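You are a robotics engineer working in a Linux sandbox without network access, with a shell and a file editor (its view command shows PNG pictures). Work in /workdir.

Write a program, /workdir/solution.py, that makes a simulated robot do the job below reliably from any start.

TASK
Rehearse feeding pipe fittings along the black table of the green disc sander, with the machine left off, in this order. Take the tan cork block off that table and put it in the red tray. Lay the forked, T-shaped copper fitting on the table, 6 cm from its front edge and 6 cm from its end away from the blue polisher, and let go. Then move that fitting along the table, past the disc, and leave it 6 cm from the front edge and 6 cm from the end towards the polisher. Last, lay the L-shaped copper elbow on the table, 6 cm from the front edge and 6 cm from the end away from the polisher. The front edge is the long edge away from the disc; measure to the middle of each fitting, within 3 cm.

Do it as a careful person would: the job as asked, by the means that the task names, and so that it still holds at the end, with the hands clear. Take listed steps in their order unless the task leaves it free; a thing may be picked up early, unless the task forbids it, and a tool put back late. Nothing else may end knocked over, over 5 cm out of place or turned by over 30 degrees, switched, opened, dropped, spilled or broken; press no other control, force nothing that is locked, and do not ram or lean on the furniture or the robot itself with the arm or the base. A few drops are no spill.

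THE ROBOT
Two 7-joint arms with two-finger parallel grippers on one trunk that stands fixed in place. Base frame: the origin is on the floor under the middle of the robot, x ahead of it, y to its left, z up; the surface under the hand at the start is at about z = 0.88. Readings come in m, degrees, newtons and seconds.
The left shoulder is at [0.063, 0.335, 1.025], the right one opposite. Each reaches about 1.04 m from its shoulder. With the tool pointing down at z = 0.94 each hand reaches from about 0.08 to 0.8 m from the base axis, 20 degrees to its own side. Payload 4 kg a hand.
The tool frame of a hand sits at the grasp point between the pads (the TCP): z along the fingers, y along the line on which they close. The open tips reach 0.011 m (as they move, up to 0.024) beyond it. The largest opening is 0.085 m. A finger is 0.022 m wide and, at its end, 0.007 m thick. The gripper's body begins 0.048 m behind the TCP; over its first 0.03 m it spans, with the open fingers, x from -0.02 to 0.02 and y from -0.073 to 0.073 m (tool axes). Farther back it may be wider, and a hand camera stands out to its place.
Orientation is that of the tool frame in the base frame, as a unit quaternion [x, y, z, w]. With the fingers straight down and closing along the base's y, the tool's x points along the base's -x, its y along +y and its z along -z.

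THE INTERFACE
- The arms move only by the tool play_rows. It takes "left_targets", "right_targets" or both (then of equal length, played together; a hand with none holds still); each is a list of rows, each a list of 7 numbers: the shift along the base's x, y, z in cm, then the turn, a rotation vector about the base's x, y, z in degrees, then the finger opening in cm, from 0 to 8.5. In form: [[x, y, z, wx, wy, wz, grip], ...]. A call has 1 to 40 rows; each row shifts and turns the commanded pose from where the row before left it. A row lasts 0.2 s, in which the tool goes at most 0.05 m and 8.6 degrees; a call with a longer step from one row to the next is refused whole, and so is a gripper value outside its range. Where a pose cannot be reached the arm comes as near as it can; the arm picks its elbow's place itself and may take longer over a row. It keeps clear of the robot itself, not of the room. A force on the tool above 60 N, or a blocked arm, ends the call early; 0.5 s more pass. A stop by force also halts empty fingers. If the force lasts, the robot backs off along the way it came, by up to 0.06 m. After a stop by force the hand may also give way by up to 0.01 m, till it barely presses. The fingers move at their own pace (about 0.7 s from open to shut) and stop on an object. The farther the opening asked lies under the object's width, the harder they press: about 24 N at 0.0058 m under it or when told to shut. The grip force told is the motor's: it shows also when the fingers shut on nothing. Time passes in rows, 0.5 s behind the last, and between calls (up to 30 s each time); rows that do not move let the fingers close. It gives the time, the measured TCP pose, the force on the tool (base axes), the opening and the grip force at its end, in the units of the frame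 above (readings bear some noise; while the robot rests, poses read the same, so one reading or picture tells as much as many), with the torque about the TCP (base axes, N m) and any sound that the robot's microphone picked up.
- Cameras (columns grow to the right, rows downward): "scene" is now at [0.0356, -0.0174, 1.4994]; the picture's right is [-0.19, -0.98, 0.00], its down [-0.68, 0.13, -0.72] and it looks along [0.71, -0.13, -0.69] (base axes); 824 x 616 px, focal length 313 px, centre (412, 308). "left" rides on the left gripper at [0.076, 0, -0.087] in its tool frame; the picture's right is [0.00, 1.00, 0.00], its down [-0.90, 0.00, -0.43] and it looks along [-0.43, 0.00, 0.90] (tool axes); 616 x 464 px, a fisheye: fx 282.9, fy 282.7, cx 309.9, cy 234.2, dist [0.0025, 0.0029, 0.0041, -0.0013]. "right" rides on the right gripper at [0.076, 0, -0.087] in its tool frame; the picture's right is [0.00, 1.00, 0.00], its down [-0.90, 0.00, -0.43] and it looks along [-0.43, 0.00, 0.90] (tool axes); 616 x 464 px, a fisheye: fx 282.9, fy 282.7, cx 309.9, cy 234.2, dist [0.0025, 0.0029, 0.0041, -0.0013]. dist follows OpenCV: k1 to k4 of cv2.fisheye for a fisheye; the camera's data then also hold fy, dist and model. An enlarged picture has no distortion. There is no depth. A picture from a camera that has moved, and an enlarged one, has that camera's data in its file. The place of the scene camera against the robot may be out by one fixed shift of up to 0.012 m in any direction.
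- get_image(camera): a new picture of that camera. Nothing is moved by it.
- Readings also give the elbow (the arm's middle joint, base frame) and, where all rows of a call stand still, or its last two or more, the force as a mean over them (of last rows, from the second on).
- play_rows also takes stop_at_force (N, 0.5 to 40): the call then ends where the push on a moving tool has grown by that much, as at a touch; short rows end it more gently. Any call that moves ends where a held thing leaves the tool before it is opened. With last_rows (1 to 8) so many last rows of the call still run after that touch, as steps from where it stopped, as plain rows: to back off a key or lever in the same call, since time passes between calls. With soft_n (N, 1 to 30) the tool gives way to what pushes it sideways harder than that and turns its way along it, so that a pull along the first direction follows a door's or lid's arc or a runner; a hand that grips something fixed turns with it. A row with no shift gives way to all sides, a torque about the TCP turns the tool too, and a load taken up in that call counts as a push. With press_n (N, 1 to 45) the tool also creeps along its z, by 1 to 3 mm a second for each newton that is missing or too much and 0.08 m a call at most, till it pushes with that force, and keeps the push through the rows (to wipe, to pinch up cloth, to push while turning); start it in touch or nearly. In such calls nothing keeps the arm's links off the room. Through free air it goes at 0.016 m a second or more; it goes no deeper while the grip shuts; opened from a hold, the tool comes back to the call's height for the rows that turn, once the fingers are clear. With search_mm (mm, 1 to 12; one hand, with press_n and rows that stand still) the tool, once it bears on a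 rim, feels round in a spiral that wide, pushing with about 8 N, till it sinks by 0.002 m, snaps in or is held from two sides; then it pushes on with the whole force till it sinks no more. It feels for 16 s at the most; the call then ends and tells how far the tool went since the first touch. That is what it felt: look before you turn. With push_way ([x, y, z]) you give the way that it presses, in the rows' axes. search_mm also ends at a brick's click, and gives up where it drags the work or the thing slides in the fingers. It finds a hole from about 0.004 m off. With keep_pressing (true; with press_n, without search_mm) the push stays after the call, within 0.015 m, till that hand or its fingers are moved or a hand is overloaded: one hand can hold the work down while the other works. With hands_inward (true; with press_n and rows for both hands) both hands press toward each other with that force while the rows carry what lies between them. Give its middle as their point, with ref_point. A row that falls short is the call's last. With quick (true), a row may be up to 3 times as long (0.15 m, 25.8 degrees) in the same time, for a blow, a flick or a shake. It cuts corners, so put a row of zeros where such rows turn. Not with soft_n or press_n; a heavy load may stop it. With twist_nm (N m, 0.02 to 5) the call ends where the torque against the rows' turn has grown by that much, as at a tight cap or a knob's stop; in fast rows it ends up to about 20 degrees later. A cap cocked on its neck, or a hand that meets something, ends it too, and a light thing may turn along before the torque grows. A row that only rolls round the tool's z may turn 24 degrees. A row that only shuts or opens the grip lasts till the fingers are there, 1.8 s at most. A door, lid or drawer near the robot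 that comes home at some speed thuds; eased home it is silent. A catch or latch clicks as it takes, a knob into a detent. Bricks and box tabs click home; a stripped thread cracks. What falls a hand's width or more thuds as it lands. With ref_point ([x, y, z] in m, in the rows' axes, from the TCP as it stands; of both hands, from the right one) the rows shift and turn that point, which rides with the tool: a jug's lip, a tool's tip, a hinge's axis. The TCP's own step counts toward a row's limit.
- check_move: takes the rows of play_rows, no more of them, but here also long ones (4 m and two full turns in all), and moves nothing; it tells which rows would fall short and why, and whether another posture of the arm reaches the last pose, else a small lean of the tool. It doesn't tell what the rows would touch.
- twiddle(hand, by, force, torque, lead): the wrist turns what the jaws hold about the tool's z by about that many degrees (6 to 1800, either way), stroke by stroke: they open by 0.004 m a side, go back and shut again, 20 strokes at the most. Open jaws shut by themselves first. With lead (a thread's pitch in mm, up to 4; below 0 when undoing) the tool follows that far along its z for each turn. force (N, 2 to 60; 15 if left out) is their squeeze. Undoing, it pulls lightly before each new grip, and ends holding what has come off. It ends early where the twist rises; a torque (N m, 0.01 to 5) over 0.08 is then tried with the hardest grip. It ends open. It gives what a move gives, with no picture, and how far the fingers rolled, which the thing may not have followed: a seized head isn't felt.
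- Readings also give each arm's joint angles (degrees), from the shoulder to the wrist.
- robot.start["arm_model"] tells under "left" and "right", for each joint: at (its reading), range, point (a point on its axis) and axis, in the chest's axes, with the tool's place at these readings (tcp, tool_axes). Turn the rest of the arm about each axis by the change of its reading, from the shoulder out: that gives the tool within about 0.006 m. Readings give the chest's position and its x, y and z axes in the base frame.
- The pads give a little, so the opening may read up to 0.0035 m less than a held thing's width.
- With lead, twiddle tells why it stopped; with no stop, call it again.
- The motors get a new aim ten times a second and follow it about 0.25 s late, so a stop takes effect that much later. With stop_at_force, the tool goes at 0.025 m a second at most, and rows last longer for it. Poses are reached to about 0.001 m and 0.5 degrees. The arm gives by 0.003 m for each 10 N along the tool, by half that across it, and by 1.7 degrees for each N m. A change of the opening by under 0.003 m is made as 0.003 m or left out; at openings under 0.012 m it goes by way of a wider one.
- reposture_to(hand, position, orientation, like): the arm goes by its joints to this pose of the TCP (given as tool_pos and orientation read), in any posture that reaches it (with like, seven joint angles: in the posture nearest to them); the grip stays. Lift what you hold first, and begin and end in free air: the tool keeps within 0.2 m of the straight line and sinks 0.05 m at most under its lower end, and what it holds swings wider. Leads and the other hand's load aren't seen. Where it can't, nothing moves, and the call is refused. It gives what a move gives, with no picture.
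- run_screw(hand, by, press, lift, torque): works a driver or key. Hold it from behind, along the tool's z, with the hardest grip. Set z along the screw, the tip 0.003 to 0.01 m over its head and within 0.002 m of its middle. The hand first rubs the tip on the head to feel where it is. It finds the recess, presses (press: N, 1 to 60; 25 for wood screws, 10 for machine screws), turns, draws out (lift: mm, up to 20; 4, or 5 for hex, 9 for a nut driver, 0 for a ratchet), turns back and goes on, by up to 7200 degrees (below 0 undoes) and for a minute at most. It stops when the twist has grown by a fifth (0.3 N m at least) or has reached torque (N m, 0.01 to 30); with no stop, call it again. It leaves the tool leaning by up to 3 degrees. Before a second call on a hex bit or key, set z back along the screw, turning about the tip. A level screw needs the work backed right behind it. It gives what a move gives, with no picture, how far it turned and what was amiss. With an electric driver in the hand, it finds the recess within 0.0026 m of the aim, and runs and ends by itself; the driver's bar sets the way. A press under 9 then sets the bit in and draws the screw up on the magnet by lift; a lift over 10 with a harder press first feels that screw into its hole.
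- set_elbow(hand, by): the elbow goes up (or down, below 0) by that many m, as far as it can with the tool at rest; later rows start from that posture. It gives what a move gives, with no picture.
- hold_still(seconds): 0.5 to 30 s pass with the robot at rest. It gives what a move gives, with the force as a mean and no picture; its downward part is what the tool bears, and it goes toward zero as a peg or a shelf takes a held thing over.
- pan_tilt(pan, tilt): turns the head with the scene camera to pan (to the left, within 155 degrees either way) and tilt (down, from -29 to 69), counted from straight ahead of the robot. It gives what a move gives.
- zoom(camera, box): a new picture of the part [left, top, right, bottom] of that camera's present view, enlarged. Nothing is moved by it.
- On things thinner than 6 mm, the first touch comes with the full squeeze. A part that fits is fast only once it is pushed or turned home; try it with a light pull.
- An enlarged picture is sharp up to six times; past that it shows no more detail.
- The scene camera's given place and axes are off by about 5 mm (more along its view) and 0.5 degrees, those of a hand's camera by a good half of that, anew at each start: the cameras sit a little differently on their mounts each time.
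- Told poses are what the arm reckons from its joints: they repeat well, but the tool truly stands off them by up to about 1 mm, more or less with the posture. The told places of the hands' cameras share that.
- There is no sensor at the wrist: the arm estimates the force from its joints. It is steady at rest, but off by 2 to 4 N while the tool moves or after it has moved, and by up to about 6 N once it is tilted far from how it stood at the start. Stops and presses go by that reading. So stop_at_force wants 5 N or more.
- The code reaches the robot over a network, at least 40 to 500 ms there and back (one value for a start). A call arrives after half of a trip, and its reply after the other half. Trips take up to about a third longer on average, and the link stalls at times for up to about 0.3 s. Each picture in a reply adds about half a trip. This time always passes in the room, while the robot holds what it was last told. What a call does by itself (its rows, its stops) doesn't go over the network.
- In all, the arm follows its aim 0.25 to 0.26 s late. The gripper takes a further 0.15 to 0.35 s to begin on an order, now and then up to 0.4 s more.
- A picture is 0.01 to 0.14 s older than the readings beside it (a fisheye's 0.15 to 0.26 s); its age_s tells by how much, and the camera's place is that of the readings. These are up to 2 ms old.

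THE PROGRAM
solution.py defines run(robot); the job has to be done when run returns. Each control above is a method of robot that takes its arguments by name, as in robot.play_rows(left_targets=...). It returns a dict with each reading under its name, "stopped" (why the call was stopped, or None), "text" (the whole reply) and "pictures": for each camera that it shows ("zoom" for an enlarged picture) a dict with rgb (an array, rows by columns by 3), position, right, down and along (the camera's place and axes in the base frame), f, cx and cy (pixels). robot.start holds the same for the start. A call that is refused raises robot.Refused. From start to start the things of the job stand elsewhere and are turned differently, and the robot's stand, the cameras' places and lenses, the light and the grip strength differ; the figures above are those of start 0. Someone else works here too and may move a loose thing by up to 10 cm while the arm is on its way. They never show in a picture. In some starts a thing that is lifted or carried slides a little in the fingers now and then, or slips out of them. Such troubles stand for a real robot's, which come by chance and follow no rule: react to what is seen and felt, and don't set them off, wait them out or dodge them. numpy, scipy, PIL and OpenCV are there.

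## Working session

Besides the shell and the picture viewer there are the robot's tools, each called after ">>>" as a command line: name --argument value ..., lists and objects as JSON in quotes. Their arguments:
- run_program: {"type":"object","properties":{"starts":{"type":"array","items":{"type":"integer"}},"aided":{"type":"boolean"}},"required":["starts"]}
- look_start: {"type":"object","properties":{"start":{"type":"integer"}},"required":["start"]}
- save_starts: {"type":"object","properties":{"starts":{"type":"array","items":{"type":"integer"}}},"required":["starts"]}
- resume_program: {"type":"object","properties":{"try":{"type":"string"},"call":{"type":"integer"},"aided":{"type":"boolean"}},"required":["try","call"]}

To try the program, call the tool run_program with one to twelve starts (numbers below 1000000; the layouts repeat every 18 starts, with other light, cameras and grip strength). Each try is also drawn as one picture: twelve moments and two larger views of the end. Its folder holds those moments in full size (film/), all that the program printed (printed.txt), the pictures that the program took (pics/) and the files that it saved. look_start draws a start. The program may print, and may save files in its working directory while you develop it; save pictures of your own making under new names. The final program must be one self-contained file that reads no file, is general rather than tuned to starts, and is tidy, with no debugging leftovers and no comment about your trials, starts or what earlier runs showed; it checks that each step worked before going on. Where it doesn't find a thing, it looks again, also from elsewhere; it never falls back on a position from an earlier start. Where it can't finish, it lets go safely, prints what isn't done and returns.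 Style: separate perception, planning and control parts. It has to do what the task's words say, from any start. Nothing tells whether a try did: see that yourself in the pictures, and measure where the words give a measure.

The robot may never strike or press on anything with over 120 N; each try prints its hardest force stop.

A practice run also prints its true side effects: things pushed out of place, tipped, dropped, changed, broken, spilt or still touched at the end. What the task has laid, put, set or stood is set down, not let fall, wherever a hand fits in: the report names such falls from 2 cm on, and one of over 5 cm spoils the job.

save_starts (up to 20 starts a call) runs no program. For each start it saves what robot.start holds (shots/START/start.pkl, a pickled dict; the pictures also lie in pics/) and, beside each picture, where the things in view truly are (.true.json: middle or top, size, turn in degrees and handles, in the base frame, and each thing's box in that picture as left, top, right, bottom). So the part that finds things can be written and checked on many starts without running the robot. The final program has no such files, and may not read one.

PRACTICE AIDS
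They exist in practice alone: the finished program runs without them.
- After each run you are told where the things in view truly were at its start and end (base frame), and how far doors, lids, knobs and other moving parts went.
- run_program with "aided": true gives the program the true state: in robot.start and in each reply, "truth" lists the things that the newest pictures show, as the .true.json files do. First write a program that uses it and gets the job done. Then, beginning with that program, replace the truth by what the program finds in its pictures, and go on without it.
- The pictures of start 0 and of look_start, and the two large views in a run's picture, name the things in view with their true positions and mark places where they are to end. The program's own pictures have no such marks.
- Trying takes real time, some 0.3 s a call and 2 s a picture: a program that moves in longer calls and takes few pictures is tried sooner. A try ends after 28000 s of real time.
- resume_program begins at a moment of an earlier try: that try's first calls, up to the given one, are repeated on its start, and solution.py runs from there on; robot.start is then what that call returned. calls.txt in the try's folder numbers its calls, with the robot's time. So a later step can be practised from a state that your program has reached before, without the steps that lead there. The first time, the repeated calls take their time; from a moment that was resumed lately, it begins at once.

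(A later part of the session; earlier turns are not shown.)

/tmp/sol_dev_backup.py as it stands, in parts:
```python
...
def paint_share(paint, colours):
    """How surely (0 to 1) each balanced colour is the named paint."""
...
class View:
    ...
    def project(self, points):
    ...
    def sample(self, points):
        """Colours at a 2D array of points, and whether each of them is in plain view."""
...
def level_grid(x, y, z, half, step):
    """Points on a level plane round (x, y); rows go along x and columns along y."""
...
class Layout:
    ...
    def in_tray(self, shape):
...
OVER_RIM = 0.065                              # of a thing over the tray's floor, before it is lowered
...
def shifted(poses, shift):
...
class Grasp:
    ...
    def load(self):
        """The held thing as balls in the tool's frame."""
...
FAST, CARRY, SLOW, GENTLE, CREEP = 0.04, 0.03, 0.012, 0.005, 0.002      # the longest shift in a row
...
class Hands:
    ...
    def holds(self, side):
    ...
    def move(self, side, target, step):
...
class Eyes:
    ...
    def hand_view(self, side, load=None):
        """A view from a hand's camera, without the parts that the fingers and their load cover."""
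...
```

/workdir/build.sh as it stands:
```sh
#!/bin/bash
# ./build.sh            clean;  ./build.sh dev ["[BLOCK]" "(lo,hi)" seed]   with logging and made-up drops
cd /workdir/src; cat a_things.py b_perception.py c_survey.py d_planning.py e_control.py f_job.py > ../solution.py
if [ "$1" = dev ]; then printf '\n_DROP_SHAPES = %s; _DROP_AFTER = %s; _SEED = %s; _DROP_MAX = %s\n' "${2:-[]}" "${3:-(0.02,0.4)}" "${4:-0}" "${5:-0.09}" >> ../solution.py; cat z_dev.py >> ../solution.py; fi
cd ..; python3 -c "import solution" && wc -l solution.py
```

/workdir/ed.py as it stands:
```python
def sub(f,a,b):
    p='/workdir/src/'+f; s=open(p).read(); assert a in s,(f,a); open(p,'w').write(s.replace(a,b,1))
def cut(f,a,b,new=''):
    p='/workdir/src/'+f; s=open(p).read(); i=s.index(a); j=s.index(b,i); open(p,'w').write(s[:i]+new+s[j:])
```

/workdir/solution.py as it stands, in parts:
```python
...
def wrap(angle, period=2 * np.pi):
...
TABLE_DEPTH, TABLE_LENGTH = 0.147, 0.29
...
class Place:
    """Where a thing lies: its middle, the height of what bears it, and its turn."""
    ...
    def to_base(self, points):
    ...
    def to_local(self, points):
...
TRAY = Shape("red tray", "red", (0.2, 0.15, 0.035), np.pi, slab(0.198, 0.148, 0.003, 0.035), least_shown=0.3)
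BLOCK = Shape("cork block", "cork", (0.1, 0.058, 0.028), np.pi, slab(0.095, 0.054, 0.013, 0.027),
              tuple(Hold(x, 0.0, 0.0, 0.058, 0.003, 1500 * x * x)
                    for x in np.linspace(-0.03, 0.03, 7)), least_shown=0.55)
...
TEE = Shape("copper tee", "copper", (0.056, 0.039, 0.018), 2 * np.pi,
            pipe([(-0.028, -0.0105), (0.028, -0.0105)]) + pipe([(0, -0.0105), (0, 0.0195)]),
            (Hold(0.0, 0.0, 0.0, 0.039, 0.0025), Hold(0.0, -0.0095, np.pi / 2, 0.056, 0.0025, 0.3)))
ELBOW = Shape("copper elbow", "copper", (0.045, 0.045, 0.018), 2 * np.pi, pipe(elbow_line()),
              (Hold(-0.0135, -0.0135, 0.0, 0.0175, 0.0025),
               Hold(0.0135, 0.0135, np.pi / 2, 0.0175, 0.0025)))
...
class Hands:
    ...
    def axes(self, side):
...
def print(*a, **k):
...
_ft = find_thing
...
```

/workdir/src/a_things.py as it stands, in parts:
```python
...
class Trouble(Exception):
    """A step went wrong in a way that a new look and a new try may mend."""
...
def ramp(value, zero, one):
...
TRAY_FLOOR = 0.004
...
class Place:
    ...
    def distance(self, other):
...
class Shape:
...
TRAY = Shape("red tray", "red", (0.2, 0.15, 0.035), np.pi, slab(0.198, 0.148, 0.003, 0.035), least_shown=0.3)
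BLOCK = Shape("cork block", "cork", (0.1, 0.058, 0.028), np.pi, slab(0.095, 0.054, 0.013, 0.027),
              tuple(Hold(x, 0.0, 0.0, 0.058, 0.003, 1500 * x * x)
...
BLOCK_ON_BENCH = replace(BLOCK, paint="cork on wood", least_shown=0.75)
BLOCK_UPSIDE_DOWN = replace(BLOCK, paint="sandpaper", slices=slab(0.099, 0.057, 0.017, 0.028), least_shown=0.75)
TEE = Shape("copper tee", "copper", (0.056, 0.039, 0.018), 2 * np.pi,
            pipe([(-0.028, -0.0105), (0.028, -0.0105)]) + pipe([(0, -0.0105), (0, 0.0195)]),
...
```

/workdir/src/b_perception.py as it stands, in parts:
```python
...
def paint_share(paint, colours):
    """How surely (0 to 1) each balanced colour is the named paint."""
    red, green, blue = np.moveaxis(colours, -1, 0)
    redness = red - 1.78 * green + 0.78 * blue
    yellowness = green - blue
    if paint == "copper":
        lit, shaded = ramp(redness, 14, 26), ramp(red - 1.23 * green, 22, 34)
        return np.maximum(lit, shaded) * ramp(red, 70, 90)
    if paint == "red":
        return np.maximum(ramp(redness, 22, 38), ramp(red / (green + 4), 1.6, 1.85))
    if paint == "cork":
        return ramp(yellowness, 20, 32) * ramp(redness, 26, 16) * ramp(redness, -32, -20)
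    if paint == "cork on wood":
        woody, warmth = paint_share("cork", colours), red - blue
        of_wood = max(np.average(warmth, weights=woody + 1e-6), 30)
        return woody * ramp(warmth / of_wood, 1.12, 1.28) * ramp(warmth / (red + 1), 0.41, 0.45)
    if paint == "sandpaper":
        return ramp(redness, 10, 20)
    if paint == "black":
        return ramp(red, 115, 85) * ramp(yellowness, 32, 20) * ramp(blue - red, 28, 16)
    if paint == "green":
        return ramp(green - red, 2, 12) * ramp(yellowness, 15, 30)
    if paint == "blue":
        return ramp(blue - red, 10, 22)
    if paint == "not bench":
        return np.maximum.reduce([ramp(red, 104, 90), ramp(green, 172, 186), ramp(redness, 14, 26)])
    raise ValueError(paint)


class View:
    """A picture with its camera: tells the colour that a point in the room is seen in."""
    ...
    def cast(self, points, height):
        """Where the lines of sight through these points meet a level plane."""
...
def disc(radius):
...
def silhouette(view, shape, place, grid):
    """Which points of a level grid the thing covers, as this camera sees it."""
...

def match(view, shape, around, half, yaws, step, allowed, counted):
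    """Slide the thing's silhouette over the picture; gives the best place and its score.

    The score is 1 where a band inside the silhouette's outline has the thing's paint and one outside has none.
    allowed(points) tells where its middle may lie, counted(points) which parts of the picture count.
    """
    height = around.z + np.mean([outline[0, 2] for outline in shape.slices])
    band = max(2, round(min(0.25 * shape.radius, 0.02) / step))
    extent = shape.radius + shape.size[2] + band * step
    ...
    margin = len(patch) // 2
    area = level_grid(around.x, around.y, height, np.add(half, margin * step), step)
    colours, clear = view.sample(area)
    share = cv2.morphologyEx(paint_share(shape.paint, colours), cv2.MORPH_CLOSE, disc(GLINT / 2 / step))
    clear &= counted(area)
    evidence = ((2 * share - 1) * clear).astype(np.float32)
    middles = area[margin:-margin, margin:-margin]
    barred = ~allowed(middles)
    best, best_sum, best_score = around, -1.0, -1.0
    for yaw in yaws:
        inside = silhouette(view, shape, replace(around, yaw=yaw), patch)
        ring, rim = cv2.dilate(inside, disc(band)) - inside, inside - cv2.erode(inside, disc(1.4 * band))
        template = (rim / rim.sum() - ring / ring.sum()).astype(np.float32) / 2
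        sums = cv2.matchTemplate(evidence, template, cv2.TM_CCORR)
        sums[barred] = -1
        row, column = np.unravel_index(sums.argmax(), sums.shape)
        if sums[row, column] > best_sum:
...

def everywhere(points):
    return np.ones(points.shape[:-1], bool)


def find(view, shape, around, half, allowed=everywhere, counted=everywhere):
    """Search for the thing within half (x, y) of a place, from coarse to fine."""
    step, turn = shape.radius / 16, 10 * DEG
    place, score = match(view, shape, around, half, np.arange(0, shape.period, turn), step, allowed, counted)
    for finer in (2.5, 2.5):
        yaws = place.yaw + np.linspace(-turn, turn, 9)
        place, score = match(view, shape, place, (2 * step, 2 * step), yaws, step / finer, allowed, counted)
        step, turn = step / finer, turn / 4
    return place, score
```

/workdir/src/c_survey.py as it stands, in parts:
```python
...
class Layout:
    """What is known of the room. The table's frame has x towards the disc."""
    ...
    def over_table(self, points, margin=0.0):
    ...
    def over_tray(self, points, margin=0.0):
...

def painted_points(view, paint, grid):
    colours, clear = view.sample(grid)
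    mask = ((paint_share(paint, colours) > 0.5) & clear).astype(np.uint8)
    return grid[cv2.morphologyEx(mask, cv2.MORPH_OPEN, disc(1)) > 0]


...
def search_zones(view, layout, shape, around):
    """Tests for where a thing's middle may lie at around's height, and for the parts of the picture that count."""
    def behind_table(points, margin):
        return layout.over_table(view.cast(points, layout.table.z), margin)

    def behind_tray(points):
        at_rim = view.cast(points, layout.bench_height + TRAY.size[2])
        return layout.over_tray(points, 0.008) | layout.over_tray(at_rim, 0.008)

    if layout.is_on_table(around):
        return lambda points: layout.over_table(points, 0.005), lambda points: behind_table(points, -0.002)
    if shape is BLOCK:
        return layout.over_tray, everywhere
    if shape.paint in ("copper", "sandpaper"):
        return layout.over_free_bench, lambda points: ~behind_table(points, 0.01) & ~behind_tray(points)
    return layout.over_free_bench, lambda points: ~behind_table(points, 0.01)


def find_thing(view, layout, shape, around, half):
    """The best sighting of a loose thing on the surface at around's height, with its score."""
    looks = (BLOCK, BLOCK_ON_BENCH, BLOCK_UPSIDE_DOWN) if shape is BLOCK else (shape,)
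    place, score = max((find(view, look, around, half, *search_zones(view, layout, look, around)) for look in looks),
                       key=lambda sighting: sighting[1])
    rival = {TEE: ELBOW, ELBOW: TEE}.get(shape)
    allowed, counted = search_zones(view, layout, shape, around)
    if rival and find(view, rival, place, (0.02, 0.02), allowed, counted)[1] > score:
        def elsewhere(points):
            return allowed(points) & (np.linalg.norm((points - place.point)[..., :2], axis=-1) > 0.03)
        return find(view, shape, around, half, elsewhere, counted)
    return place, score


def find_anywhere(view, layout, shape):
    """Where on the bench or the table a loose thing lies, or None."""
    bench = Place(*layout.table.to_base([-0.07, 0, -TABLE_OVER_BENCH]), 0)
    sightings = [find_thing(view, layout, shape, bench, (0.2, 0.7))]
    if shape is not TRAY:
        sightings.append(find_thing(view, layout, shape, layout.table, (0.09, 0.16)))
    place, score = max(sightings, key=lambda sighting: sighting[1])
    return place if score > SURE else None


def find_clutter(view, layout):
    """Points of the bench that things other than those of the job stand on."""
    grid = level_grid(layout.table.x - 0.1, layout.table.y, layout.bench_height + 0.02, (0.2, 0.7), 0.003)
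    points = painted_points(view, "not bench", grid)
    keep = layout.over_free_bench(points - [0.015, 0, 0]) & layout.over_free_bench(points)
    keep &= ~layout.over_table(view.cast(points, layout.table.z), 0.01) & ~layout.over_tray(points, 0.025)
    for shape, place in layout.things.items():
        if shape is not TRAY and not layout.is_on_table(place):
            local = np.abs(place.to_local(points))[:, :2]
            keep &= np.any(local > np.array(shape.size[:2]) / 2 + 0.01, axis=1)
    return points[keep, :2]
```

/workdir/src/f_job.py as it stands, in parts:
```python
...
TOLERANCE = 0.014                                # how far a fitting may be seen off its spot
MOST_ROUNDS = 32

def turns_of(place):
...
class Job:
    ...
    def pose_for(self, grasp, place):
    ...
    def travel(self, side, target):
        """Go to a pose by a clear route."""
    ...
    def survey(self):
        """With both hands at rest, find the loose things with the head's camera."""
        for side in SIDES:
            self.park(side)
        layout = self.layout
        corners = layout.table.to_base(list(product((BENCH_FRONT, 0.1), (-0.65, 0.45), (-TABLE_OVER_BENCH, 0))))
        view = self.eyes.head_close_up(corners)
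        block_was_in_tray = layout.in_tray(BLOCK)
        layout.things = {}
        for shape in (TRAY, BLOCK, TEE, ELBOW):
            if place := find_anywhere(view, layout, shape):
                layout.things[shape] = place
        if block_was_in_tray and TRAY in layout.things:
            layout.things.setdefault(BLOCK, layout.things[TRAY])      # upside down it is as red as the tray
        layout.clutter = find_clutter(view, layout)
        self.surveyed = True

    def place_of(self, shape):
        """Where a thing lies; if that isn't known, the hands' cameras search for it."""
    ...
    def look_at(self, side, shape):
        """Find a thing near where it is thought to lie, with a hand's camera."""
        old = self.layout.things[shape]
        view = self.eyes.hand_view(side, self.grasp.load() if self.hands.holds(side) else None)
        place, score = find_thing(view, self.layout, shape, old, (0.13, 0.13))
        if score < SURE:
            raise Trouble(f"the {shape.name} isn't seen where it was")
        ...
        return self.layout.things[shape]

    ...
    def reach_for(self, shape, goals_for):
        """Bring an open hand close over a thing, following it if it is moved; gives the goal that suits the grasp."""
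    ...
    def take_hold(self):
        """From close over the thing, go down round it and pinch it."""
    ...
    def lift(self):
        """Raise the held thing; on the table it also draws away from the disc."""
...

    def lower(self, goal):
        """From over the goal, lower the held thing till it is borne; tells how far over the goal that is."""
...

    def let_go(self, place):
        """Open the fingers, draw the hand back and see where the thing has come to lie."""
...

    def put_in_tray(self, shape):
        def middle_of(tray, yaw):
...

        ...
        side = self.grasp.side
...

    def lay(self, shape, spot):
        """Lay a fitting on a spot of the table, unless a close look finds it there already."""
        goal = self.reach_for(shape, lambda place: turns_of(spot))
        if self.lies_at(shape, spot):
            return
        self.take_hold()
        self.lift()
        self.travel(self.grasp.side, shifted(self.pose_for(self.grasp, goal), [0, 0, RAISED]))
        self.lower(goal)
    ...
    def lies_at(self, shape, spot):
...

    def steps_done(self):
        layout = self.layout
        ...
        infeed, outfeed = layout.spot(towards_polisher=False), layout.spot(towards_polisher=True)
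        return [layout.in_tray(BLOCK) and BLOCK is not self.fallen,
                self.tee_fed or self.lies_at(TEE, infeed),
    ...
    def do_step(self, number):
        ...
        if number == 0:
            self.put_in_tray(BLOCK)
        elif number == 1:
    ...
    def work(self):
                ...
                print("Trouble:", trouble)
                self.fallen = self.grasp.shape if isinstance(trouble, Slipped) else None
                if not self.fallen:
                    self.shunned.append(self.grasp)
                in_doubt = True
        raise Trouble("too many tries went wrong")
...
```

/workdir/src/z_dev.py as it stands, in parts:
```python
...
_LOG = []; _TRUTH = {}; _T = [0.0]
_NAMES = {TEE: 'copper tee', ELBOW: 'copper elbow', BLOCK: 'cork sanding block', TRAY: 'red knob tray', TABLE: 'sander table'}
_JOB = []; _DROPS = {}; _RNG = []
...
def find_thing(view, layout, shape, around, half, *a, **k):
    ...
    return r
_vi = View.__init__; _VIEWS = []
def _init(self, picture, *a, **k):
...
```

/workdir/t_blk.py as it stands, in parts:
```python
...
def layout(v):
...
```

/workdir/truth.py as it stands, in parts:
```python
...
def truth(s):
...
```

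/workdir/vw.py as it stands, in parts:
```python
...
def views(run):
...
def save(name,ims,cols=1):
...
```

View /tmp/a.png

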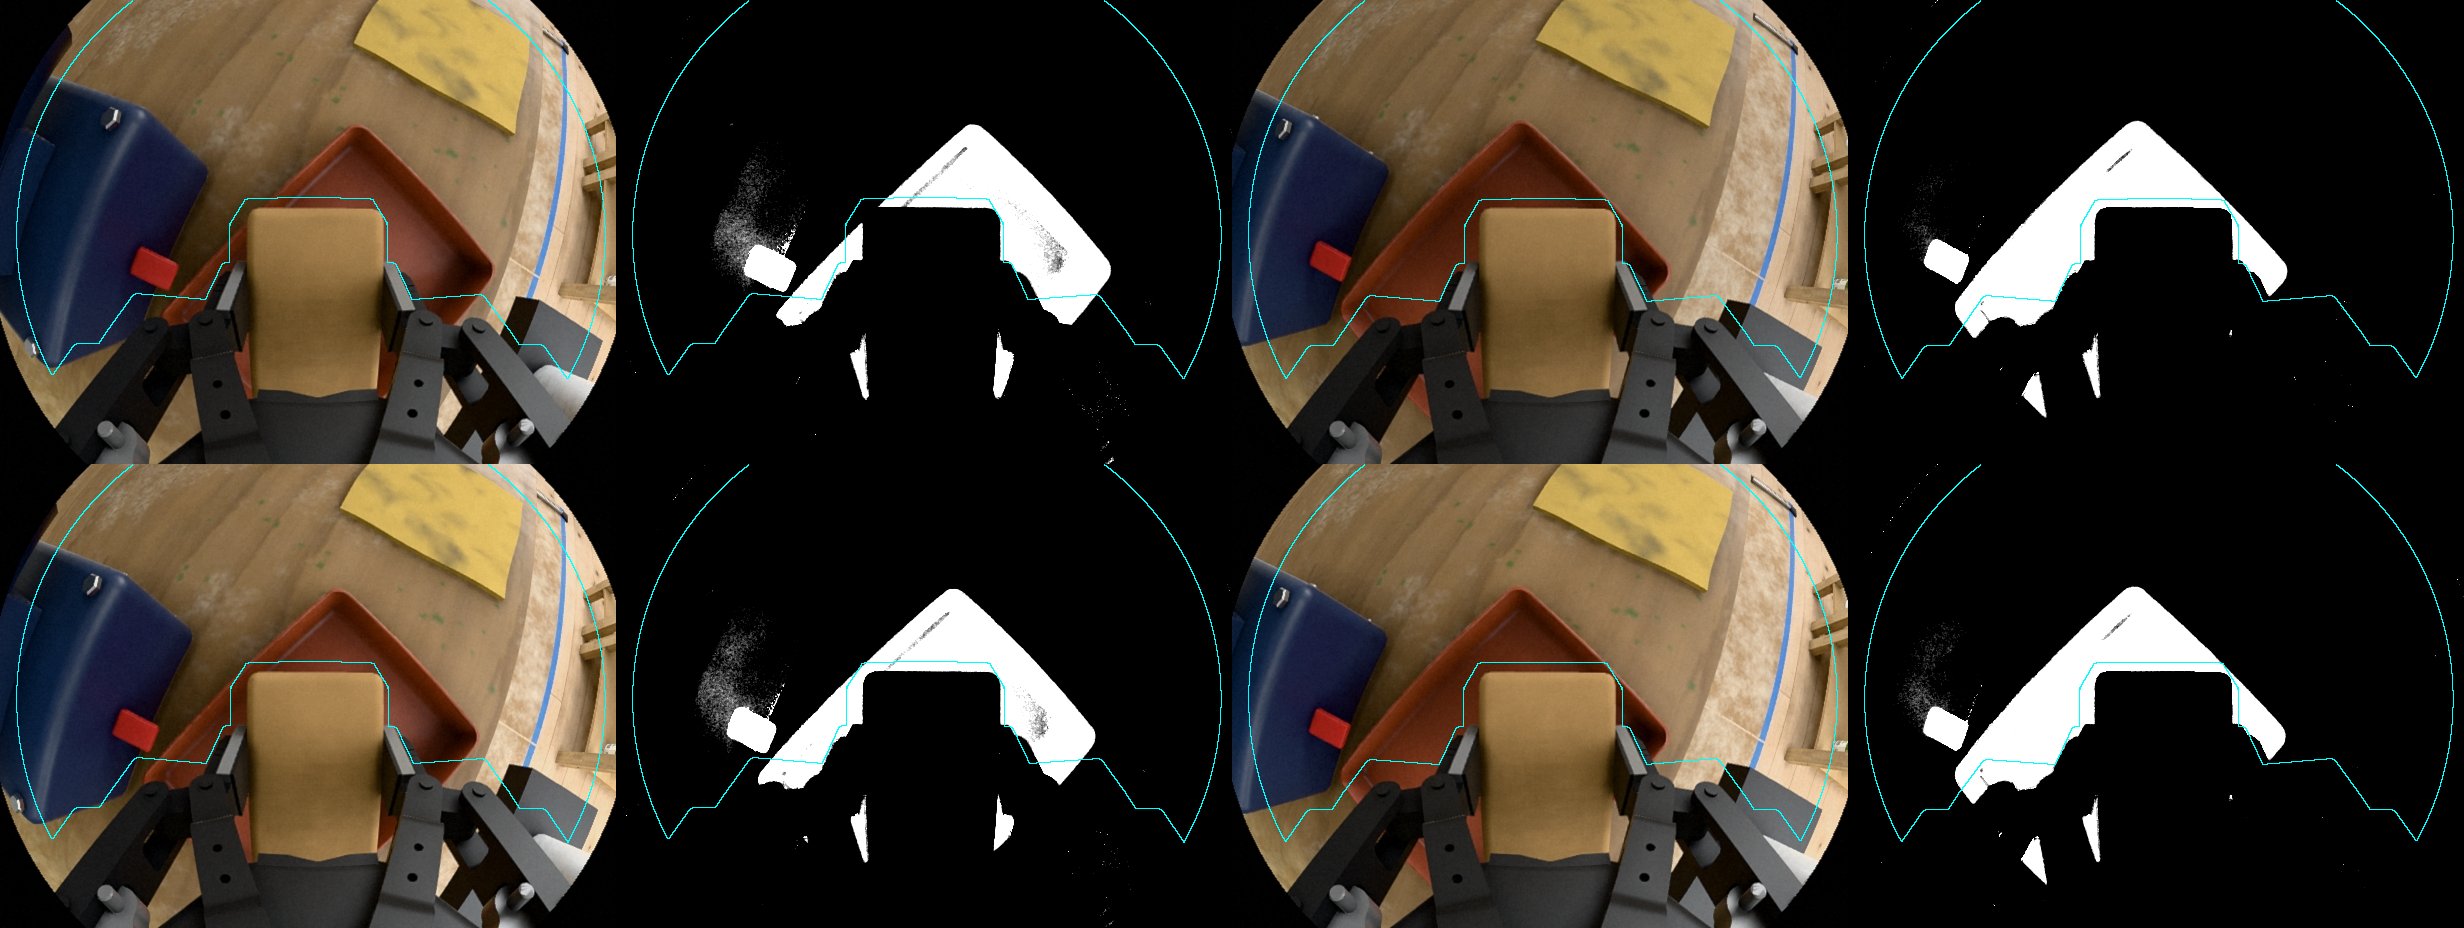

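```bash
cd /workdir && cp -r src src_v3 && python3 - <<'EOF'
from ed import *
cut('b_perception.py','    best, best_sum, best_score = around','def everywhere','''    sightings = []
    for yaw in yaws:
        inside = silhouette(view, shape, replace(around, yaw=yaw), patch)
        ring, rim = cv2.dilate(inside, disc(band)) - inside, inside - cv2.erode(inside, disc(1.4 * band))
        template = (rim / rim.sum() - ring / ring.sum()).astype(np.float32) / 2
        sums = cv2.matchTemplate(evidence, template, cv2.TM_CCORR)
        sums[barred] = -1
        row, column = np.unravel_index(sums.argmax(), sums.shape)
        shown = np.sum(np.abs(template) * clear[row:row + len(patch), column:column + len(patch)])
        sightings.append((Place(*middles[row, column, :2], around.z, yaw),
                          float(sums[row, column] / max(shown, shape.least_shown))))
    return best_of(sightings)


''')
sub('b_perception.py','def match(view','''def best_of(sightings):
    """Of several places, each with its score, the one that scores highest."""
    return max(sightings, key=lambda sighting: sighting[1])


def match(view''')
cut('c_survey.py','    place, score = max((find(view, look','    rival =','''    place, score = best_of(find(view, look, around, half, *search_zones(view, layout, look, around)) for look in looks)
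''')
sub('c_survey.py','place, score = max(sightings, key=lambda sighting: sighting[1])','place, score = best_of(sightings)')
sub('c_survey.py','''        return lambda points: layout.over_table(points, 0.005), lambda points: behind_table(points, -0.002)
''','''        return (lambda points: layout.over_table(points, 0.005),
                before_disc if shape.paint == "copper" else lambda points: behind_table(points, -0.002))
''')
sub('c_survey.py','''    def behind_tray(points):''','''    def before_disc(points):
        return layout.table.to_local(view.cast(points, layout.table.z))[..., 0] < TABLE_DEPTH / 2 - 0.002

    def behind_tray(points):''')
EOF
cp solution.py /tmp/old_sol.py; ./build.sh dev
cat > t_reg.py <<'EOF'
import sys,glob,os,pickle,numpy as np,cv2,importlib.util
from multiprocessing import Pool
cv2.setNumThreads(1)
import vw, solution as N
sp=importlib.util.spec_from_file_location('old','/tmp/old_sol.py'); O=importlib.util.module_from_spec(sp); sys.modules['old']=O; sp.loader.exec_module(O)
for S in (N,O): S.print=lambda *a,**k:None
def lay(S,v):
    tb=v.truth['sander table']['top']; t=v.truth['red knob tray']
    return S.Layout(S.Place(tb[0]+.004,tb[1],1.08,0),-.47,{S.TRAY:S.Place(*t['centre'][:2],.88,t['yaw']*S.DEG)},np.zeros((0,2)))
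NM=dict(TRAY='red knob tray',BLOCK='cork sanding block',TEE='copper tee',ELBOW='copper elbow')
def one(run):
    out=[]
    for i,v in enumerate(vw.views(run)):
        if i<3 or 'red knob tray' not in v.truth or 'sander table' not in v.truth: continue
        for k,nm in NM.items():
            if nm not in v.truth: continue
            t=v.truth[nm]; c=np.array(t['centre']); z=1.08 if c[2]>1.07 else .88
            if c[2]-z>.021 or t.get('tilt',0)>5: continue
            hand=v.fisheye is not None
            if hand:
                d=c-v.origin
                if np.linalg.norm(d)>.24 or d@v.axes[2]/np.linalg.norm(d)<.88: continue
            r=[]
            for S in (O,N):
                L=lay(S,v); sh=getattr(S,k)
                if hand: p,sc=S._ft(v,L,sh,S.Place(c[0]+.005,c[1]-.004,z,0),(.13,.13))
                else:
                    ss=[S._ft(v,L,sh,S.Place(*L.table.to_base([-.07,0,-.2]),0),(.2,.7))]+([S._ft(v,L,sh,L.table,(.09,.16))] if k!='TRAY' else [])
                    p,sc=max(ss,key=lambda s:s[1])
                r+= [1e3*np.hypot(p.x-c[0],p.y-c[1]),abs(S.wrap(p.yaw-t['yaw']*S.DEG,sh.period))/S.DEG,sc]
            out.append((run,i,k,hand,z,*r))
    return out
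if __name__=='__main__':
    runs=[os.path.basename(r) for r in sys.argv[1:]]
    R=sum(Pool(2).map(one,runs,1),[]); pickle.dump(R,open('/tmp/reg.pkl','wb'))
    for k in NM:
      for hand in (True,False):
        A=np.array([r[5:] for r in R if r[2]==k and r[3]==hand])
        if len(A): print(k,'hand' if hand else 'head',len(A),'old med/95',np.percentile(A[:,:2],[50,95],axis=0).round(1).ravel(),'new',np.percentile(A[:,3:5],[50,95],axis=0).round(1).ravel())
    for r in R:
        if abs(r[5]-r[8])>4 or abs(r[6]-r[9])>8 or (r[7]>.55)!=(r[10]>.55): print(r[:5],np.round(r[5:],2))
EOF
time timeout 570 python3 t_reg.py runs/018_start108 runs/015_start128 runs/014* runs/011* 2>&1 | tail -50
```

```text
1340 solution.py
TRAY hand 57 old med/95 [ 3.2  0.5 13.1 18.8] new [ 3.2  0.5 36.9 89. ]
TRAY head 35 old med/95 [ 5.9  0.6 12.8  1.8] new [ 5.9  0.6 12.8  1.8]
BLOCK hand 72 old med/95 [2.9 0.5 5.  2.3] new [2.9 0.6 4.7 1.9]
BLOCK head 35 old med/95 [ 4.7  1.9 12.9  3.4] new [ 4.7  1.9 12.9  3.4]
TEE hand 139 old med/95 [2.6 0.6 5.4 1.7] new [2.6 0.6 5.4 1.7]
TEE head 35 old med/95 [3.  0.6 9.3 3.8] new [3.  0.6 9.3 3.8]
ELBOW hand 70 old med/95 [4.1 0.6 8.  4.2] new [4.1 0.6 8.  2.7]
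ELBOW head 35 old med/95 [  9.1   4.  178.7  69.5] new [ 7.   1.1 12.5  6.7]
('018_start108', 10, 'TRAY', True, 0.88) [ 4.29  0.38  0.8  38.73 89.75  0.79]
('018_start108', 11, 'TRAY', True, 0.88) [ 4.01  1.    0.9  38.88 89.75  0.85]
('018_start108', 12, 'TRAY', True, 0.88) [36.61 89.    0.76  2.15  0.38  0.86]
('015_start128', 23, 'ELBOW', False, 1.08) [178.59  69.5    0.69   6.85   0.5    0.91]
('015_start128', 25, 'ELBOW', False, 1.08) [178.51  69.5    0.69   7.02   0.5    0.91]
('015_start128', 27, 'ELBOW', False, 1.08) [178.82  69.5    0.69   7.02   0.5    0.9 ]
('015_start128', 29, 'ELBOW', False, 1.08) [178.51  69.5    0.68   7.15   1.75   0.91]
('015_start128', 31, 'ELBOW', False, 1.08) [178.59  69.5    0.68   7.15   1.75   0.91]
('015_start128', 33, 'ELBOW', False, 1.08) [179.18  67.62   0.68   7.02   0.5    0.91]
('015_start128', 35, 'ELBOW', False, 1.08) [178.59  69.5    0.69   7.02   0.5    0.91]
('015_start128', 37, 'ELBOW', False, 1.08) [178.51  69.5    0.69   7.02   0.5    0.91]
('015_start128', 39, 'ELBOW', False, 1.08) [178.59  69.5    0.69   7.15   1.13   0.91]
('015_start128', 41, 'ELBOW', False, 1.08) [178.43  69.5    0.69   7.02   0.5    0.91]
('015_start128', 43, 'ELBOW', False, 1.08) [178.43  69.5    0.69   7.15   1.13   0.91]
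('015_start128', 45, 'ELBOW', False, 1.08) [178.59  69.5    0.69   7.15   1.13   0.91]
('011_start102', 8, 'ELBOW', True, 0.88) [12.71 17.    0.76  8.58  0.75  0.83]
real	5m24.472s
user	10m40.943s
sys	0m0.554s
```

```bash
cd /workdir && diff -r src src_v3; python3 - <<'EOF'
import pickle
from vw import *
R=pickle.load(open('/tmp/reg.pkl','rb'))
cache={}
for r in R:
    if r[2]=='TRAY' and r[3] and (r[5]>10 or r[8]>10 or r[0].startswith('018')):
        V=cache.setdefault(r[0],views(r[0])) if r[0] not in cache else cache[r[0]]
        print(r[:2],'masked' if V[r[1]].clear[250,310]==0 else 'open',np.round(r[5:],2))
EOF
```

```text
diff -r src/b_perception.py src_v3/b_perception.py
117,121d116
< def best_of(sightings):
<     """Of several places, each with its score, the one that scores highest."""
<     return max(sightings, key=lambda sighting: sighting[1])
< 
< 
140c135
<     sightings = []
---
>     best, best_sum, best_score = around, -1.0, -1.0
148,151c143,147
<         shown = np.sum(np.abs(template) * clear[row:row + len(patch), column:column + len(patch)])
<         sightings.append((Place(*middles[row, column, :2], around.z, yaw),
<                           float(sums[row, column] / max(shown, shape.least_shown))))
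<     return best_of(sightings)
---
>         if sums[row, column] > best_sum:
>             shown = np.sum(np.abs(template) * clear[row:row + len(patch), column:column + len(patch)])
>             best, best_sum = Place(*middles[row, column, :2], around.z, yaw), sums[row, column]
>             best_score = float(best_sum / max(shown, shape.least_shown))
>     return best, best_score
diff -r src/c_survey.py src_v3/c_survey.py
85,87d84
<     def before_disc(points):
<         return layout.table.to_local(view.cast(points, layout.table.z))[..., 0] < TABLE_DEPTH / 2 - 0.002
< 
93,94c90
<         return (lambda points: layout.over_table(points, 0.005),
<                 before_disc if shape.paint == "copper" else lambda points: behind_table(points, -0.002))
---
>         return lambda points: layout.over_table(points, 0.005), lambda points: behind_table(points, -0.002)
105c101,102
<     place, score = best_of(find(view, look, around, half, *search_zones(view, layout, look, around)) for look in looks)
---
>     place, score = max((find(view, look, around, half, *search_zones(view, layout, look, around)) for look in looks),
>                        key=lambda sighting: sighting[1])
121c118
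<     place, score = best_of(sightings)
---
>     place, score = max(sightings, key=lambda sighting: sighting[1])
('018_start108', 7) open [3.16 0.38 0.7  3.16 0.38 0.7 ]
('018_start108', 8) open [3.5  0.38 0.79 3.5  0.38 0.79]
('018_start108', 9) masked [3.38 0.38 0.91 3.38 0.38 0.91]
('018_start108', 10) open [ 4.29  0.38  0.8  38.73 89.75  0.79]
('018_start108', 11) masked [ 4.01  1.    0.9  38.88 89.75  0.85]
('018_start108', 12) open [36.61 89.    0.76  2.15  0.38  0.86]
('018_start108', 13) masked [36.61 89.    0.86 36.61 89.    0.86]
('018_start108', 14) open [4.29 0.38 0.78 4.29 0.38 0.78]
('018_start108', 15) masked [4.29 0.38 0.91 4.29 0.38 0.91]
('018_start108', 16) open [38.28 89.    0.74 38.28 89.    0.74]
('018_start108', 24) open [2.77 1.   0.69 3.16 0.38 0.7 ]
('018_start108', 25) open [3.39 0.38 0.84 2.15 0.25 0.84]
('018_start108', 26) masked [3.39 0.38 0.91 2.15 0.25 0.91]
('018_start108', 27) open [2.61 1.   0.91 2.61 1.   0.91]
('018_start108', 28) open [2.46 0.38 0.91 2.61 1.   0.91]
```

```bash
cd /workdir && cp src_v3/b_perception.py src/b_perception.py && python3 - <<'EOF'
from ed import *
sub('b_perception.py','''    place, score = match(view, shape, around, half, np.arange(0, shape.period, turn), step, allowed, counted)
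''','''    yaws = around.yaw + np.arange(-shape.period / 2, shape.period / 2, turn)
    place, score = match(view, shape, around, half, yaws, step, allowed, counted)
''')
sub('c_survey.py','def painted_points(','''def best_of(sightings):
    """Of several places, each with its score, the one that scores highest."""
    return max(sightings, key=lambda sighting: sighting[1])


def painted_points(''')
sub('a_things.py','BLOCK = Shape(','''TRAY_CORNER = replace(TRAY, period=np.pi / 2)       # all that shows past a held block; it can't tell the sides apart
BLOCK = Shape(''')
sub('c_survey.py','def find_clutter(','''def measure_sag(view, held):
    """How far the block hangs below the place in which the fingers took it."""
    fits = [match(view, BLOCK, replace(held, z=held.z - sag), (0.006, 0.006), [held.yaw], 0.001, everywhere, everywhere)
            for sag in np.arange(-0.003, 0.027, 0.003)]
    return held.z - best_of(fits)[0].z


def find_clutter(''')
sub('f_job.py','''        place, score = find_thing(view, self.layout, shape, old, (0.13, 0.13))
''','''        place, score = find_thing(view, self.layout, TRAY_CORNER if shape is TRAY else shape, old, (0.13, 0.13))
''')
sub('z_dev.py',"TRAY: 'red knob tray',","TRAY: 'red knob tray', TRAY_CORNER: 'red knob tray',")
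EOF
./build.sh dev; cat > t_sag.py <<'EOF'
from vw import *
import glob,os,re,time
from dataclasses import replace
S.print=lambda *a,**k:None
from t_blk import layout
V=views('018_start108')
for i in (9,11,13,15,26):
    v=V[i]; t=v.truth['red knob tray']; c=t['centre']
    for dy in (-3,3):
        p,sc=S._ft(v,layout(v),S.TRAY_CORNER,S.Place(c[0]+.01,c[1],.88,(t['yaw']+dy)*S.DEG),(.13,.13)); print(i,'%.0f %.0f %.2f'%(1e3*np.hypot(p.x-c[0],p.y-c[1]),p.yaw/S.DEG-t['yaw'],sc),end=' | ')
print()
for r in sorted(glob.glob('runs/018*')):
    for i,v in enumerate(views(os.path.basename(r))):
        if v.fisheye is None or 'cork sanding block' not in v.truth: continue
        t=v.truth['cork sanding block']; c=np.array(t['centre'])
        if c[2]>1.096 and c[2]<1.12 and np.linalg.norm(c-v.origin)<.16:
            out=[]
            for sag in (0,.008,.018):
                held=S.Place(c[0]+.002,c[1]-.001,c[2]-.014+sag,(t['yaw']+1.5)*S.DEG); t0=time.time()
                out.append('%.0f'%(1e3*(S.measure_sag(v,held)-sag)))
            print(r[-3:],i,c,t['tilt'],out,'%.2fs'%(time.time()-t0))
EOF
python3 t_sag.py
```

```text
1350 solution.py
9 3 0 0.91 | 9 3 -0 0.91 | 11 4 -0 0.91 | 11 3 -1 0.91 | 13 3 -0 0.92 | 13 3 -1 0.92 | 15 3 -0 0.92 | 15 5 -1 0.91 | 26 3 -0 0.91 | 26 2 -0 0.92 | 
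103 5 [0.537 0.125 1.112] 2 ['3', '7', '3'] 0.08s
108 5 [0.603 0.117 1.115] 0 ['18', '16', '6'] 0.08s
108 18 [0.609 0.116 1.112] 7 ['18', '16', '6'] 0.07s
108 22 [0.601 0.117 1.115] 0 ['6', '4', '6'] 0.09s
121 5 [0.538 0.124 1.097] 2 ['-3', '-2', '-3'] 0.07s
129 5 [ 0.608 -0.005  1.116] 0 ['12', '13', '6'] 0.07s
t15 5 [ 0.497 -0.051  1.116] 0 ['24', '16', '6'] 0.07s
```

```bash
cd /workdir && python3 - <<'EOF'
from ed import *
cut('c_survey.py','def measure_sag(','def find_clutter(','''def shrinkage(before, after, shape, place):
    """What share of a held thing's top has gone from a hand camera's picture, as it does when it slides down."""
    top = place.to_base(level_grid(0, 0, shape.size[2], np.array(shape.size[:2]) / 2, 0.001))
    colours, clear = before.sample(top)
    painted = paint_share(shape.paint, colours) * clear
    carried = (top - before.origin) @ before.axes.T @ after.axes + after.origin
    gone = paint_share(shape.paint, after.sample(carried)[0]) < painted - 0.5
    return gone.sum() / max(painted.sum(), 0.3 * painted.size)


''')
EOF
./build.sh dev; cat > t_sag.py <<'EOF'
from vw import *
import glob,os,re,time
for r in sorted(glob.glob('runs/018*')):
    V=views(os.path.basename(r)); out=[]
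    for i in range(len(V)-1):
        a,b=V[i:i+2]
        if a.fisheye is None or b.fisheye is None or 'cork sanding block' not in a.truth: continue
        t=a.truth['cork sanding block']; c=np.array(t['centre']); c2=np.array(b.truth['cork sanding block']['centre'])
        if (c[2]>1.096 or .92<c[2]<1.07) and np.linalg.norm(c-a.origin)<.16 and np.linalg.norm(c2-b.origin)<.17 and a.clear[250,310]:
            s=np.linalg.norm(b.axes@(c2-b.origin)-a.axes@(c-a.origin))
            out.append('%d z%.2f: %.0fmm %.3f'%(i,c[2],1e3*s,S.shrinkage(a,b,S.BLOCK,S.Place(c[0]+.001,c[1]-.001,c[2]-.014,t['yaw']*S.DEG))))
    print(r[-3:],' | '.join(out))
EOF
python3 t_sag.py
```

```text
1353 solution.py
103 5 z1.11: 1mm 0.002 | 6 z1.17: 7mm 0.066 | 7 z1.00: 1mm 0.003 | 8 z0.95: 0mm 0.000
108 5 z1.11: 0mm 0.000 | 6 z1.18: 2mm 0.000 | 7 z1.01: 1mm 0.000 | 8 z0.96: 0mm 0.000 | 10 z0.96: 0mm 0.000 | 12 z0.96: 0mm 0.000 | 14 z0.96: 1mm 0.000 | 16 z0.98: 2mm 0.001 | 17 z1.18: 0mm 0.006 | 22 z1.11: 17mm 0.109 | 23 z1.16: 4mm 0.023 | 24 z0.98: 1mm 0.001 | 25 z0.94: 0mm 0.000
121 5 z1.10: 0mm 0.001 | 6 z1.16: 1mm 0.028 | 7 z0.99: 0mm 0.006 | 8 z0.94: 1mm 0.000
129 5 z1.12: 1mm 0.000 | 6 z1.16: 5mm 0.007 | 7 z1.12: 0mm 0.032 | 8 z0.96: 0mm 0.000
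t15 5 z1.12: 1mm 0.000 | 6 z1.18: 1mm 0.045 | 7 z0.96: 0mm 0.000
```

```bash
cd /workdir && python3 - <<'EOF'
from vw import *
V=views('015_start125'); ims=[]
for i,v in enumerate(V):
    t=v.truth.get('cork sanding block')
    if t and t['centre'][2]<.93 and t.get('tilt',0)>100:
        c=np.array(t['centre']); p=v.project(c); d=np.linalg.norm(c-v.origin)
        h,w=v.clear.shape
        if 40<p[0]<w-40 and 40<p[1]<h-40:
            r=int(v.focal[0]*.16/d); im=np.pad(np.clip(v.colours,0,255).astype(np.uint8),((r,r),(r,r),(0,0)))[int(p[1]):int(p[1])+2*r,int(p[0]):int(p[0])+2*r]
            ims.append(cv2.resize(im,(400,400))); print(i,c,t['tilt'],round(d,2))
save('/tmp/a.png',ims[:4],4)
EOF
```

```text
5 [ 0.415 -0.234  0.898] 180 0.74
6 [ 0.415 -0.234  0.898] 180 0.51
7 [ 0.415 -0.234  0.898] 180 0.37
9 [ 0.415 -0.234  0.898] 180 0.25
10 [ 0.415 -0.234  0.898] 180 0.33
```

View /tmp/a.png

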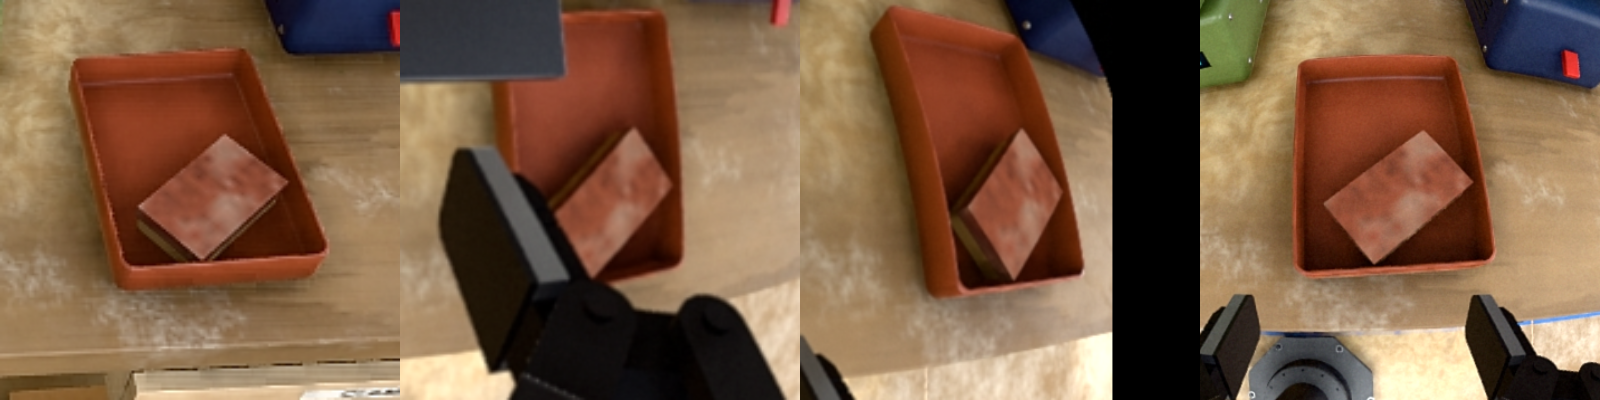

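```bash
cd /workdir && python3 - <<'EOF'
from ed import *
sub('b_perception.py','''        return ramp(redness, 10, 20)
''','''        return ramp(redness, 10, 20)
    if paint == "sandpaper on red":
        reddish = paint_share("sandpaper", colours)
        return reddish * ramp(green / np.average(green + 1, weights=reddish + 1e-6), 1.0, 1.15)
''')
sub('a_things.py','''TEE = Shape(''','''BLOCK_UPSIDE_DOWN_IN_TRAY = replace(BLOCK_UPSIDE_DOWN, paint="sandpaper on red")
BLOCK_LOOKS = (BLOCK, BLOCK_ON_BENCH, BLOCK_UPSIDE_DOWN, BLOCK_UPSIDE_DOWN_IN_TRAY)
TEE = Shape(''')
sub('c_survey.py','looks = (BLOCK, BLOCK_ON_BENCH, BLOCK_UPSIDE_DOWN) if','looks = BLOCK_LOOKS if')
sub('c_survey.py','    if shape is BLOCK:\n        return layout.over_tray','    if shape in (BLOCK, BLOCK_UPSIDE_DOWN_IN_TRAY):\n        return layout.over_tray')
EOF
./build.sh dev; cat > t_up.py <<'EOF'
from vw import *
import os,sys
from t_blk import layout
k=S.BLOCK_UPSIDE_DOWN_IN_TRAY
for run in sys.argv[1:]:
    out=[]
    for i,v in enumerate(views(os.path.basename(run))):
        if i<2 or not all(n in v.truth for n in ('red knob tray','sander table','cork sanding block')): continue
        t=v.truth['cork sanding block']; up=t.get('tilt',0)>100 and layout(v).over_tray(np.array(t['centre']))
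        if not up and i!=2: continue
        L=layout(v); tr=L.things[S.TRAY]
        for around,half in ((S.Place(*L.table.to_base([-.07,0,-.2]),0),(.2,.7)),)+(((S.Place(*t['centre'][:2],.88,0),(.13,.13)),) if up else ()):
            p,sc=S.find(v,k,around,half,*S.search_zones(v,L,k,around))
            out.append('%d %s %.2f'%(i,'UP err %.0f %.0f'%(1e3*np.hypot(p.x-t['centre'][0],p.y-t['centre'][1]),S.wrap(p.yaw-t['yaw']*S.DEG,np.pi)/S.DEG) if up else '',sc))
    print(run[-3:],' | '.join(out),end='\n' if len(out)>1 else ' ; ')
EOF
python3 t_up.py runs/015_start125 runs/014* runs/011* runs/018*
```

```text
1358 solution.py
125 2  0.51 | 5 UP err 9 -0 0.85 | 5 UP err 9 -0 0.85 | 6 UP err 97 -0 0.52 | 6 UP err 98 -0 0.52 | 7 UP err 17 0 0.88 | 7 UP err 17 1 0.87 | 8 UP err 138 54 0.18 | 8 UP err 121 51 0.18 | 9 UP err 6 -1 0.87 | 9 UP err 5 -0 0.87 | 10 UP err 9 1 0.78 | 10 UP err 9 1 0.78
113 2  0.52 ; 118 2  0.46 ; 119 2  0.50 ; 120 2  0.56 ; 121 2  0.52 ; 122 2  0.50 ; 123 2  0.56 ; 124 2  0.50 ; 100 2  0.54 ; 101 2  0.53 ; 102 2  0.60 ; 103 2  0.40 ; 104 2  0.52 ; 105 2  0.61 ; 106 2  0.48 ; 107 2  0.44 ; 108 2  0.55 ; 109 2  0.29 ; 110 2  0.40 ; 111 2  0.52 ; 103 2  0.43 ; 108 2  0.56 ; 121 2  0.51 ; 129 2  0.44 ; t15 2  0.58 ; 
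```

```bash
cd /workdir && for r in "1.1, 1.25" "1.2, 1.35"; do sed -i "s/weights=reddish + 1e-6), [0-9., ]*)/weights=reddish + 1e-6), $r)/" src/b_perception.py; ./build.sh dev >/dev/null; echo "== $r"; python3 t_up.py runs/015_start125 runs/014* runs/011* runs/018*; echo; done
```

```text
== 1.1, 1.25
125 2  0.45 | 5 UP err 9 0 0.84 | 5 UP err 9 -0 0.84 | 6 UP err 82 -21 0.18 | 6 UP err 9 1 0.60 | 7 UP err 16 0 0.86 | 7 UP err 16 0 0.86 | 8 UP err 138 54 0.18 | 8 UP err 121 51 0.18 | 9 UP err 5 -1 0.88 | 9 UP err 5 -0 0.88 | 10 UP err 12 -2 0.78 | 10 UP err 12 -2 0.78
113 2  0.15 ; 118 2  0.26 ; 119 2  0.20 ; 120 2  0.21 ; 121 2  0.21 ; 122 2  0.33 ; 123 2  0.37 ; 124 2  0.34 ; 100 2  0.11 ; 101 2  0.25 ; 102 2  0.18 ; 103 2  0.34 ; 104 2  0.38 ; 105 2  0.29 ; 106 2  0.18 ; 107 2  0.46 ; 108 2  0.14 ; 109 2  0.24 ; 110 2  0.25 ; 111 2  0.10 ; 103 2  0.36 ; 108 2  0.15 ; 121 2  0.24 ; 129 2  0.03 ; t15 2  0.24 ; 
== 1.2, 1.35
125 2  0.02 | 5 UP err 9 1 0.75 | 5 UP err 9 1 0.75 | 6 UP err 9 1 0.45 | 6 UP err 9 1 0.45 | 7 UP err 16 1 0.81 | 7 UP err 16 0 0.81 | 8 UP err 138 54 0.18 | 8 UP err 121 51 0.18 | 9 UP err 5 0 0.83 | 9 UP err 6 -0 0.83 | 10 UP err 13 -1 0.63 | 10 UP err 13 -2 0.63
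113 2  0.10 ; 118 2  0.00 ; 119 2  0.12 ; 120 2  0.16 ; 121 2  0.13 ; 122 2  0.06 ; 123 2  0.16 ; 124 2  0.09 ; 100 2  0.14 ; 101 2  0.12 ; 102 2  0.17 ; 103 2  0.13 ; 104 2  0.21 ; 105 2  0.16 ; 106 2  0.09 ; 107 2  0.05 ; 108 2  0.14 ; 109 2  0.22 ; 110 2  0.18 ; 111 2  0.09 ; 103 2  0.01 ; 108 2  0.15 ; 121 2  0.12 ; 129 2  0.07 ; t15 2  0.16 ; 
```

```bash
cd /workdir && sed -i "s/weights=reddish + 1e-6), [0-9., ]*)/weights=reddish + 1e-6), 1.13, 1.28)/" src/b_perception.py && python3 - <<'EOF'
from ed import *
sub('f_job.py','''        block_was_in_tray = layout.in_tray(BLOCK)
''','')
cut('f_job.py','        if block_was_in_tray and','        layout.clutter =')
sub('f_job.py','    def lower(self, goal):','''    def pick_up(self):
        """Pinch the thing and lift it, but set it back if it slides down in the fingers; tells whether it is held."""
        side, shape = self.grasp.side, self.grasp.shape
        source = self.layout.things[shape]
        self.take_hold()
        before = self.eyes.hand_view(side)
        self.lift()
        if shrinkage(before, self.eyes.hand_view(side), shape, source) * shape.size[1] > MOST_SHRINKAGE:
            print(f"The {shape.name} has slid in the fingers and is set back.")
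            self.lower(source)
            self.let_go(source)
        return self.hands.holds(side)

    def lower(self, goal):''')
cut('f_job.py','    def put_in_tray(self','    def lay(self','''    def stow_block(self):
        """Put the block in the middle of the tray, unless a look finds it in there already."""
        def middle_of(tray, yaw):
            return Place(tray.x, tray.y, self.layout.bench_height + TRAY_FLOOR, yaw)

        tray = self.place_of(TRAY)
        self.place_of(BLOCK)
        if self.block_is_stowed():
            return
        goal = self.reach_for(BLOCK, lambda place: turns_of(middle_of(tray, tray.yaw)))
        if not self.pick_up():
            return
        side = self.grasp.side
        for _ in range(4):
            self.travel(side, shifted(self.pose_for(self.grasp, goal), [0, 0, OVER_RIM]))
            aimed, goal = goal, middle_of(self.look_at(side, TRAY), goal.yaw)
            if goal.distance(aimed) > 0.02:
                continue
            self.hands.move(side, shifted(self.pose_for(self.grasp, goal), [0, 0, OVER_RIM - 0.01]), SLOW)
            if self.lower(goal) < TRAY.size[2] - 0.012:
                return self.let_go(goal)
            self.lift()
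        raise Trouble("the block doesn't go into the tray")

''')
sub('f_job.py','''        if self.lies_at(shape, spot):
            return
        self.take_hold()
        self.lift()
''','''        if self.lies_at(shape, spot) or not self.pick_up():
            return
''')
sub('f_job.py','self.put_in_tray(BLOCK)','self.stow_block()')
sub('f_job.py','layout.in_tray(BLOCK) and BLOCK is not self.fallen,','self.block_is_stowed(),')
sub('f_job.py','    def steps_done(self):','''    def block_is_stowed(self):
        return self.layout.in_tray(BLOCK) and BLOCK is not self.fallen

    def steps_done(self):''')
sub('f_job.py','MOST_ROUNDS = 32','''MOST_SHRINKAGE = 0.003                           # of a held thing's width in the picture, as it is lifted
MOST_ROUNDS = 32''')
sub('f_job.py','''                self.fallen = self.grasp.shape if isinstance(trouble, Slipped) else None
                if not self.fallen:
                    self.shunned.append(self.grasp)
''','''                if isinstance(trouble, Slipped):
                    self.fallen = self.grasp.shape
                else:
                    self.fallen = None
                    self.shunned.append(self.grasp)
''')
sub('z_dev.py','_vi = View.__init__','''_sh = shrinkage
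def shrinkage(a, b, shape, place):
    r = _sh(a, b, shape, place); t = _TRUTH.get(_NAMES[shape])
    print('    SHRINK %s %.3f = %.1f mm' % (shape.name, r, 1e3 * r * shape.size[1]), 'lifted %.0f tilt %s' % (1e3 * (t['centre'][2] - place.z - shape.size[2] / 2), t.get('tilt')) if t else '')
    return r
_vi = View.__init__''')
EOF
./build.sh dev; awk 'length>120{print FILENAME": "FNR": "length}' src/[a-f]*.py
```

```text
1380 solution.py
src/d_planning.py: 134: 121
```

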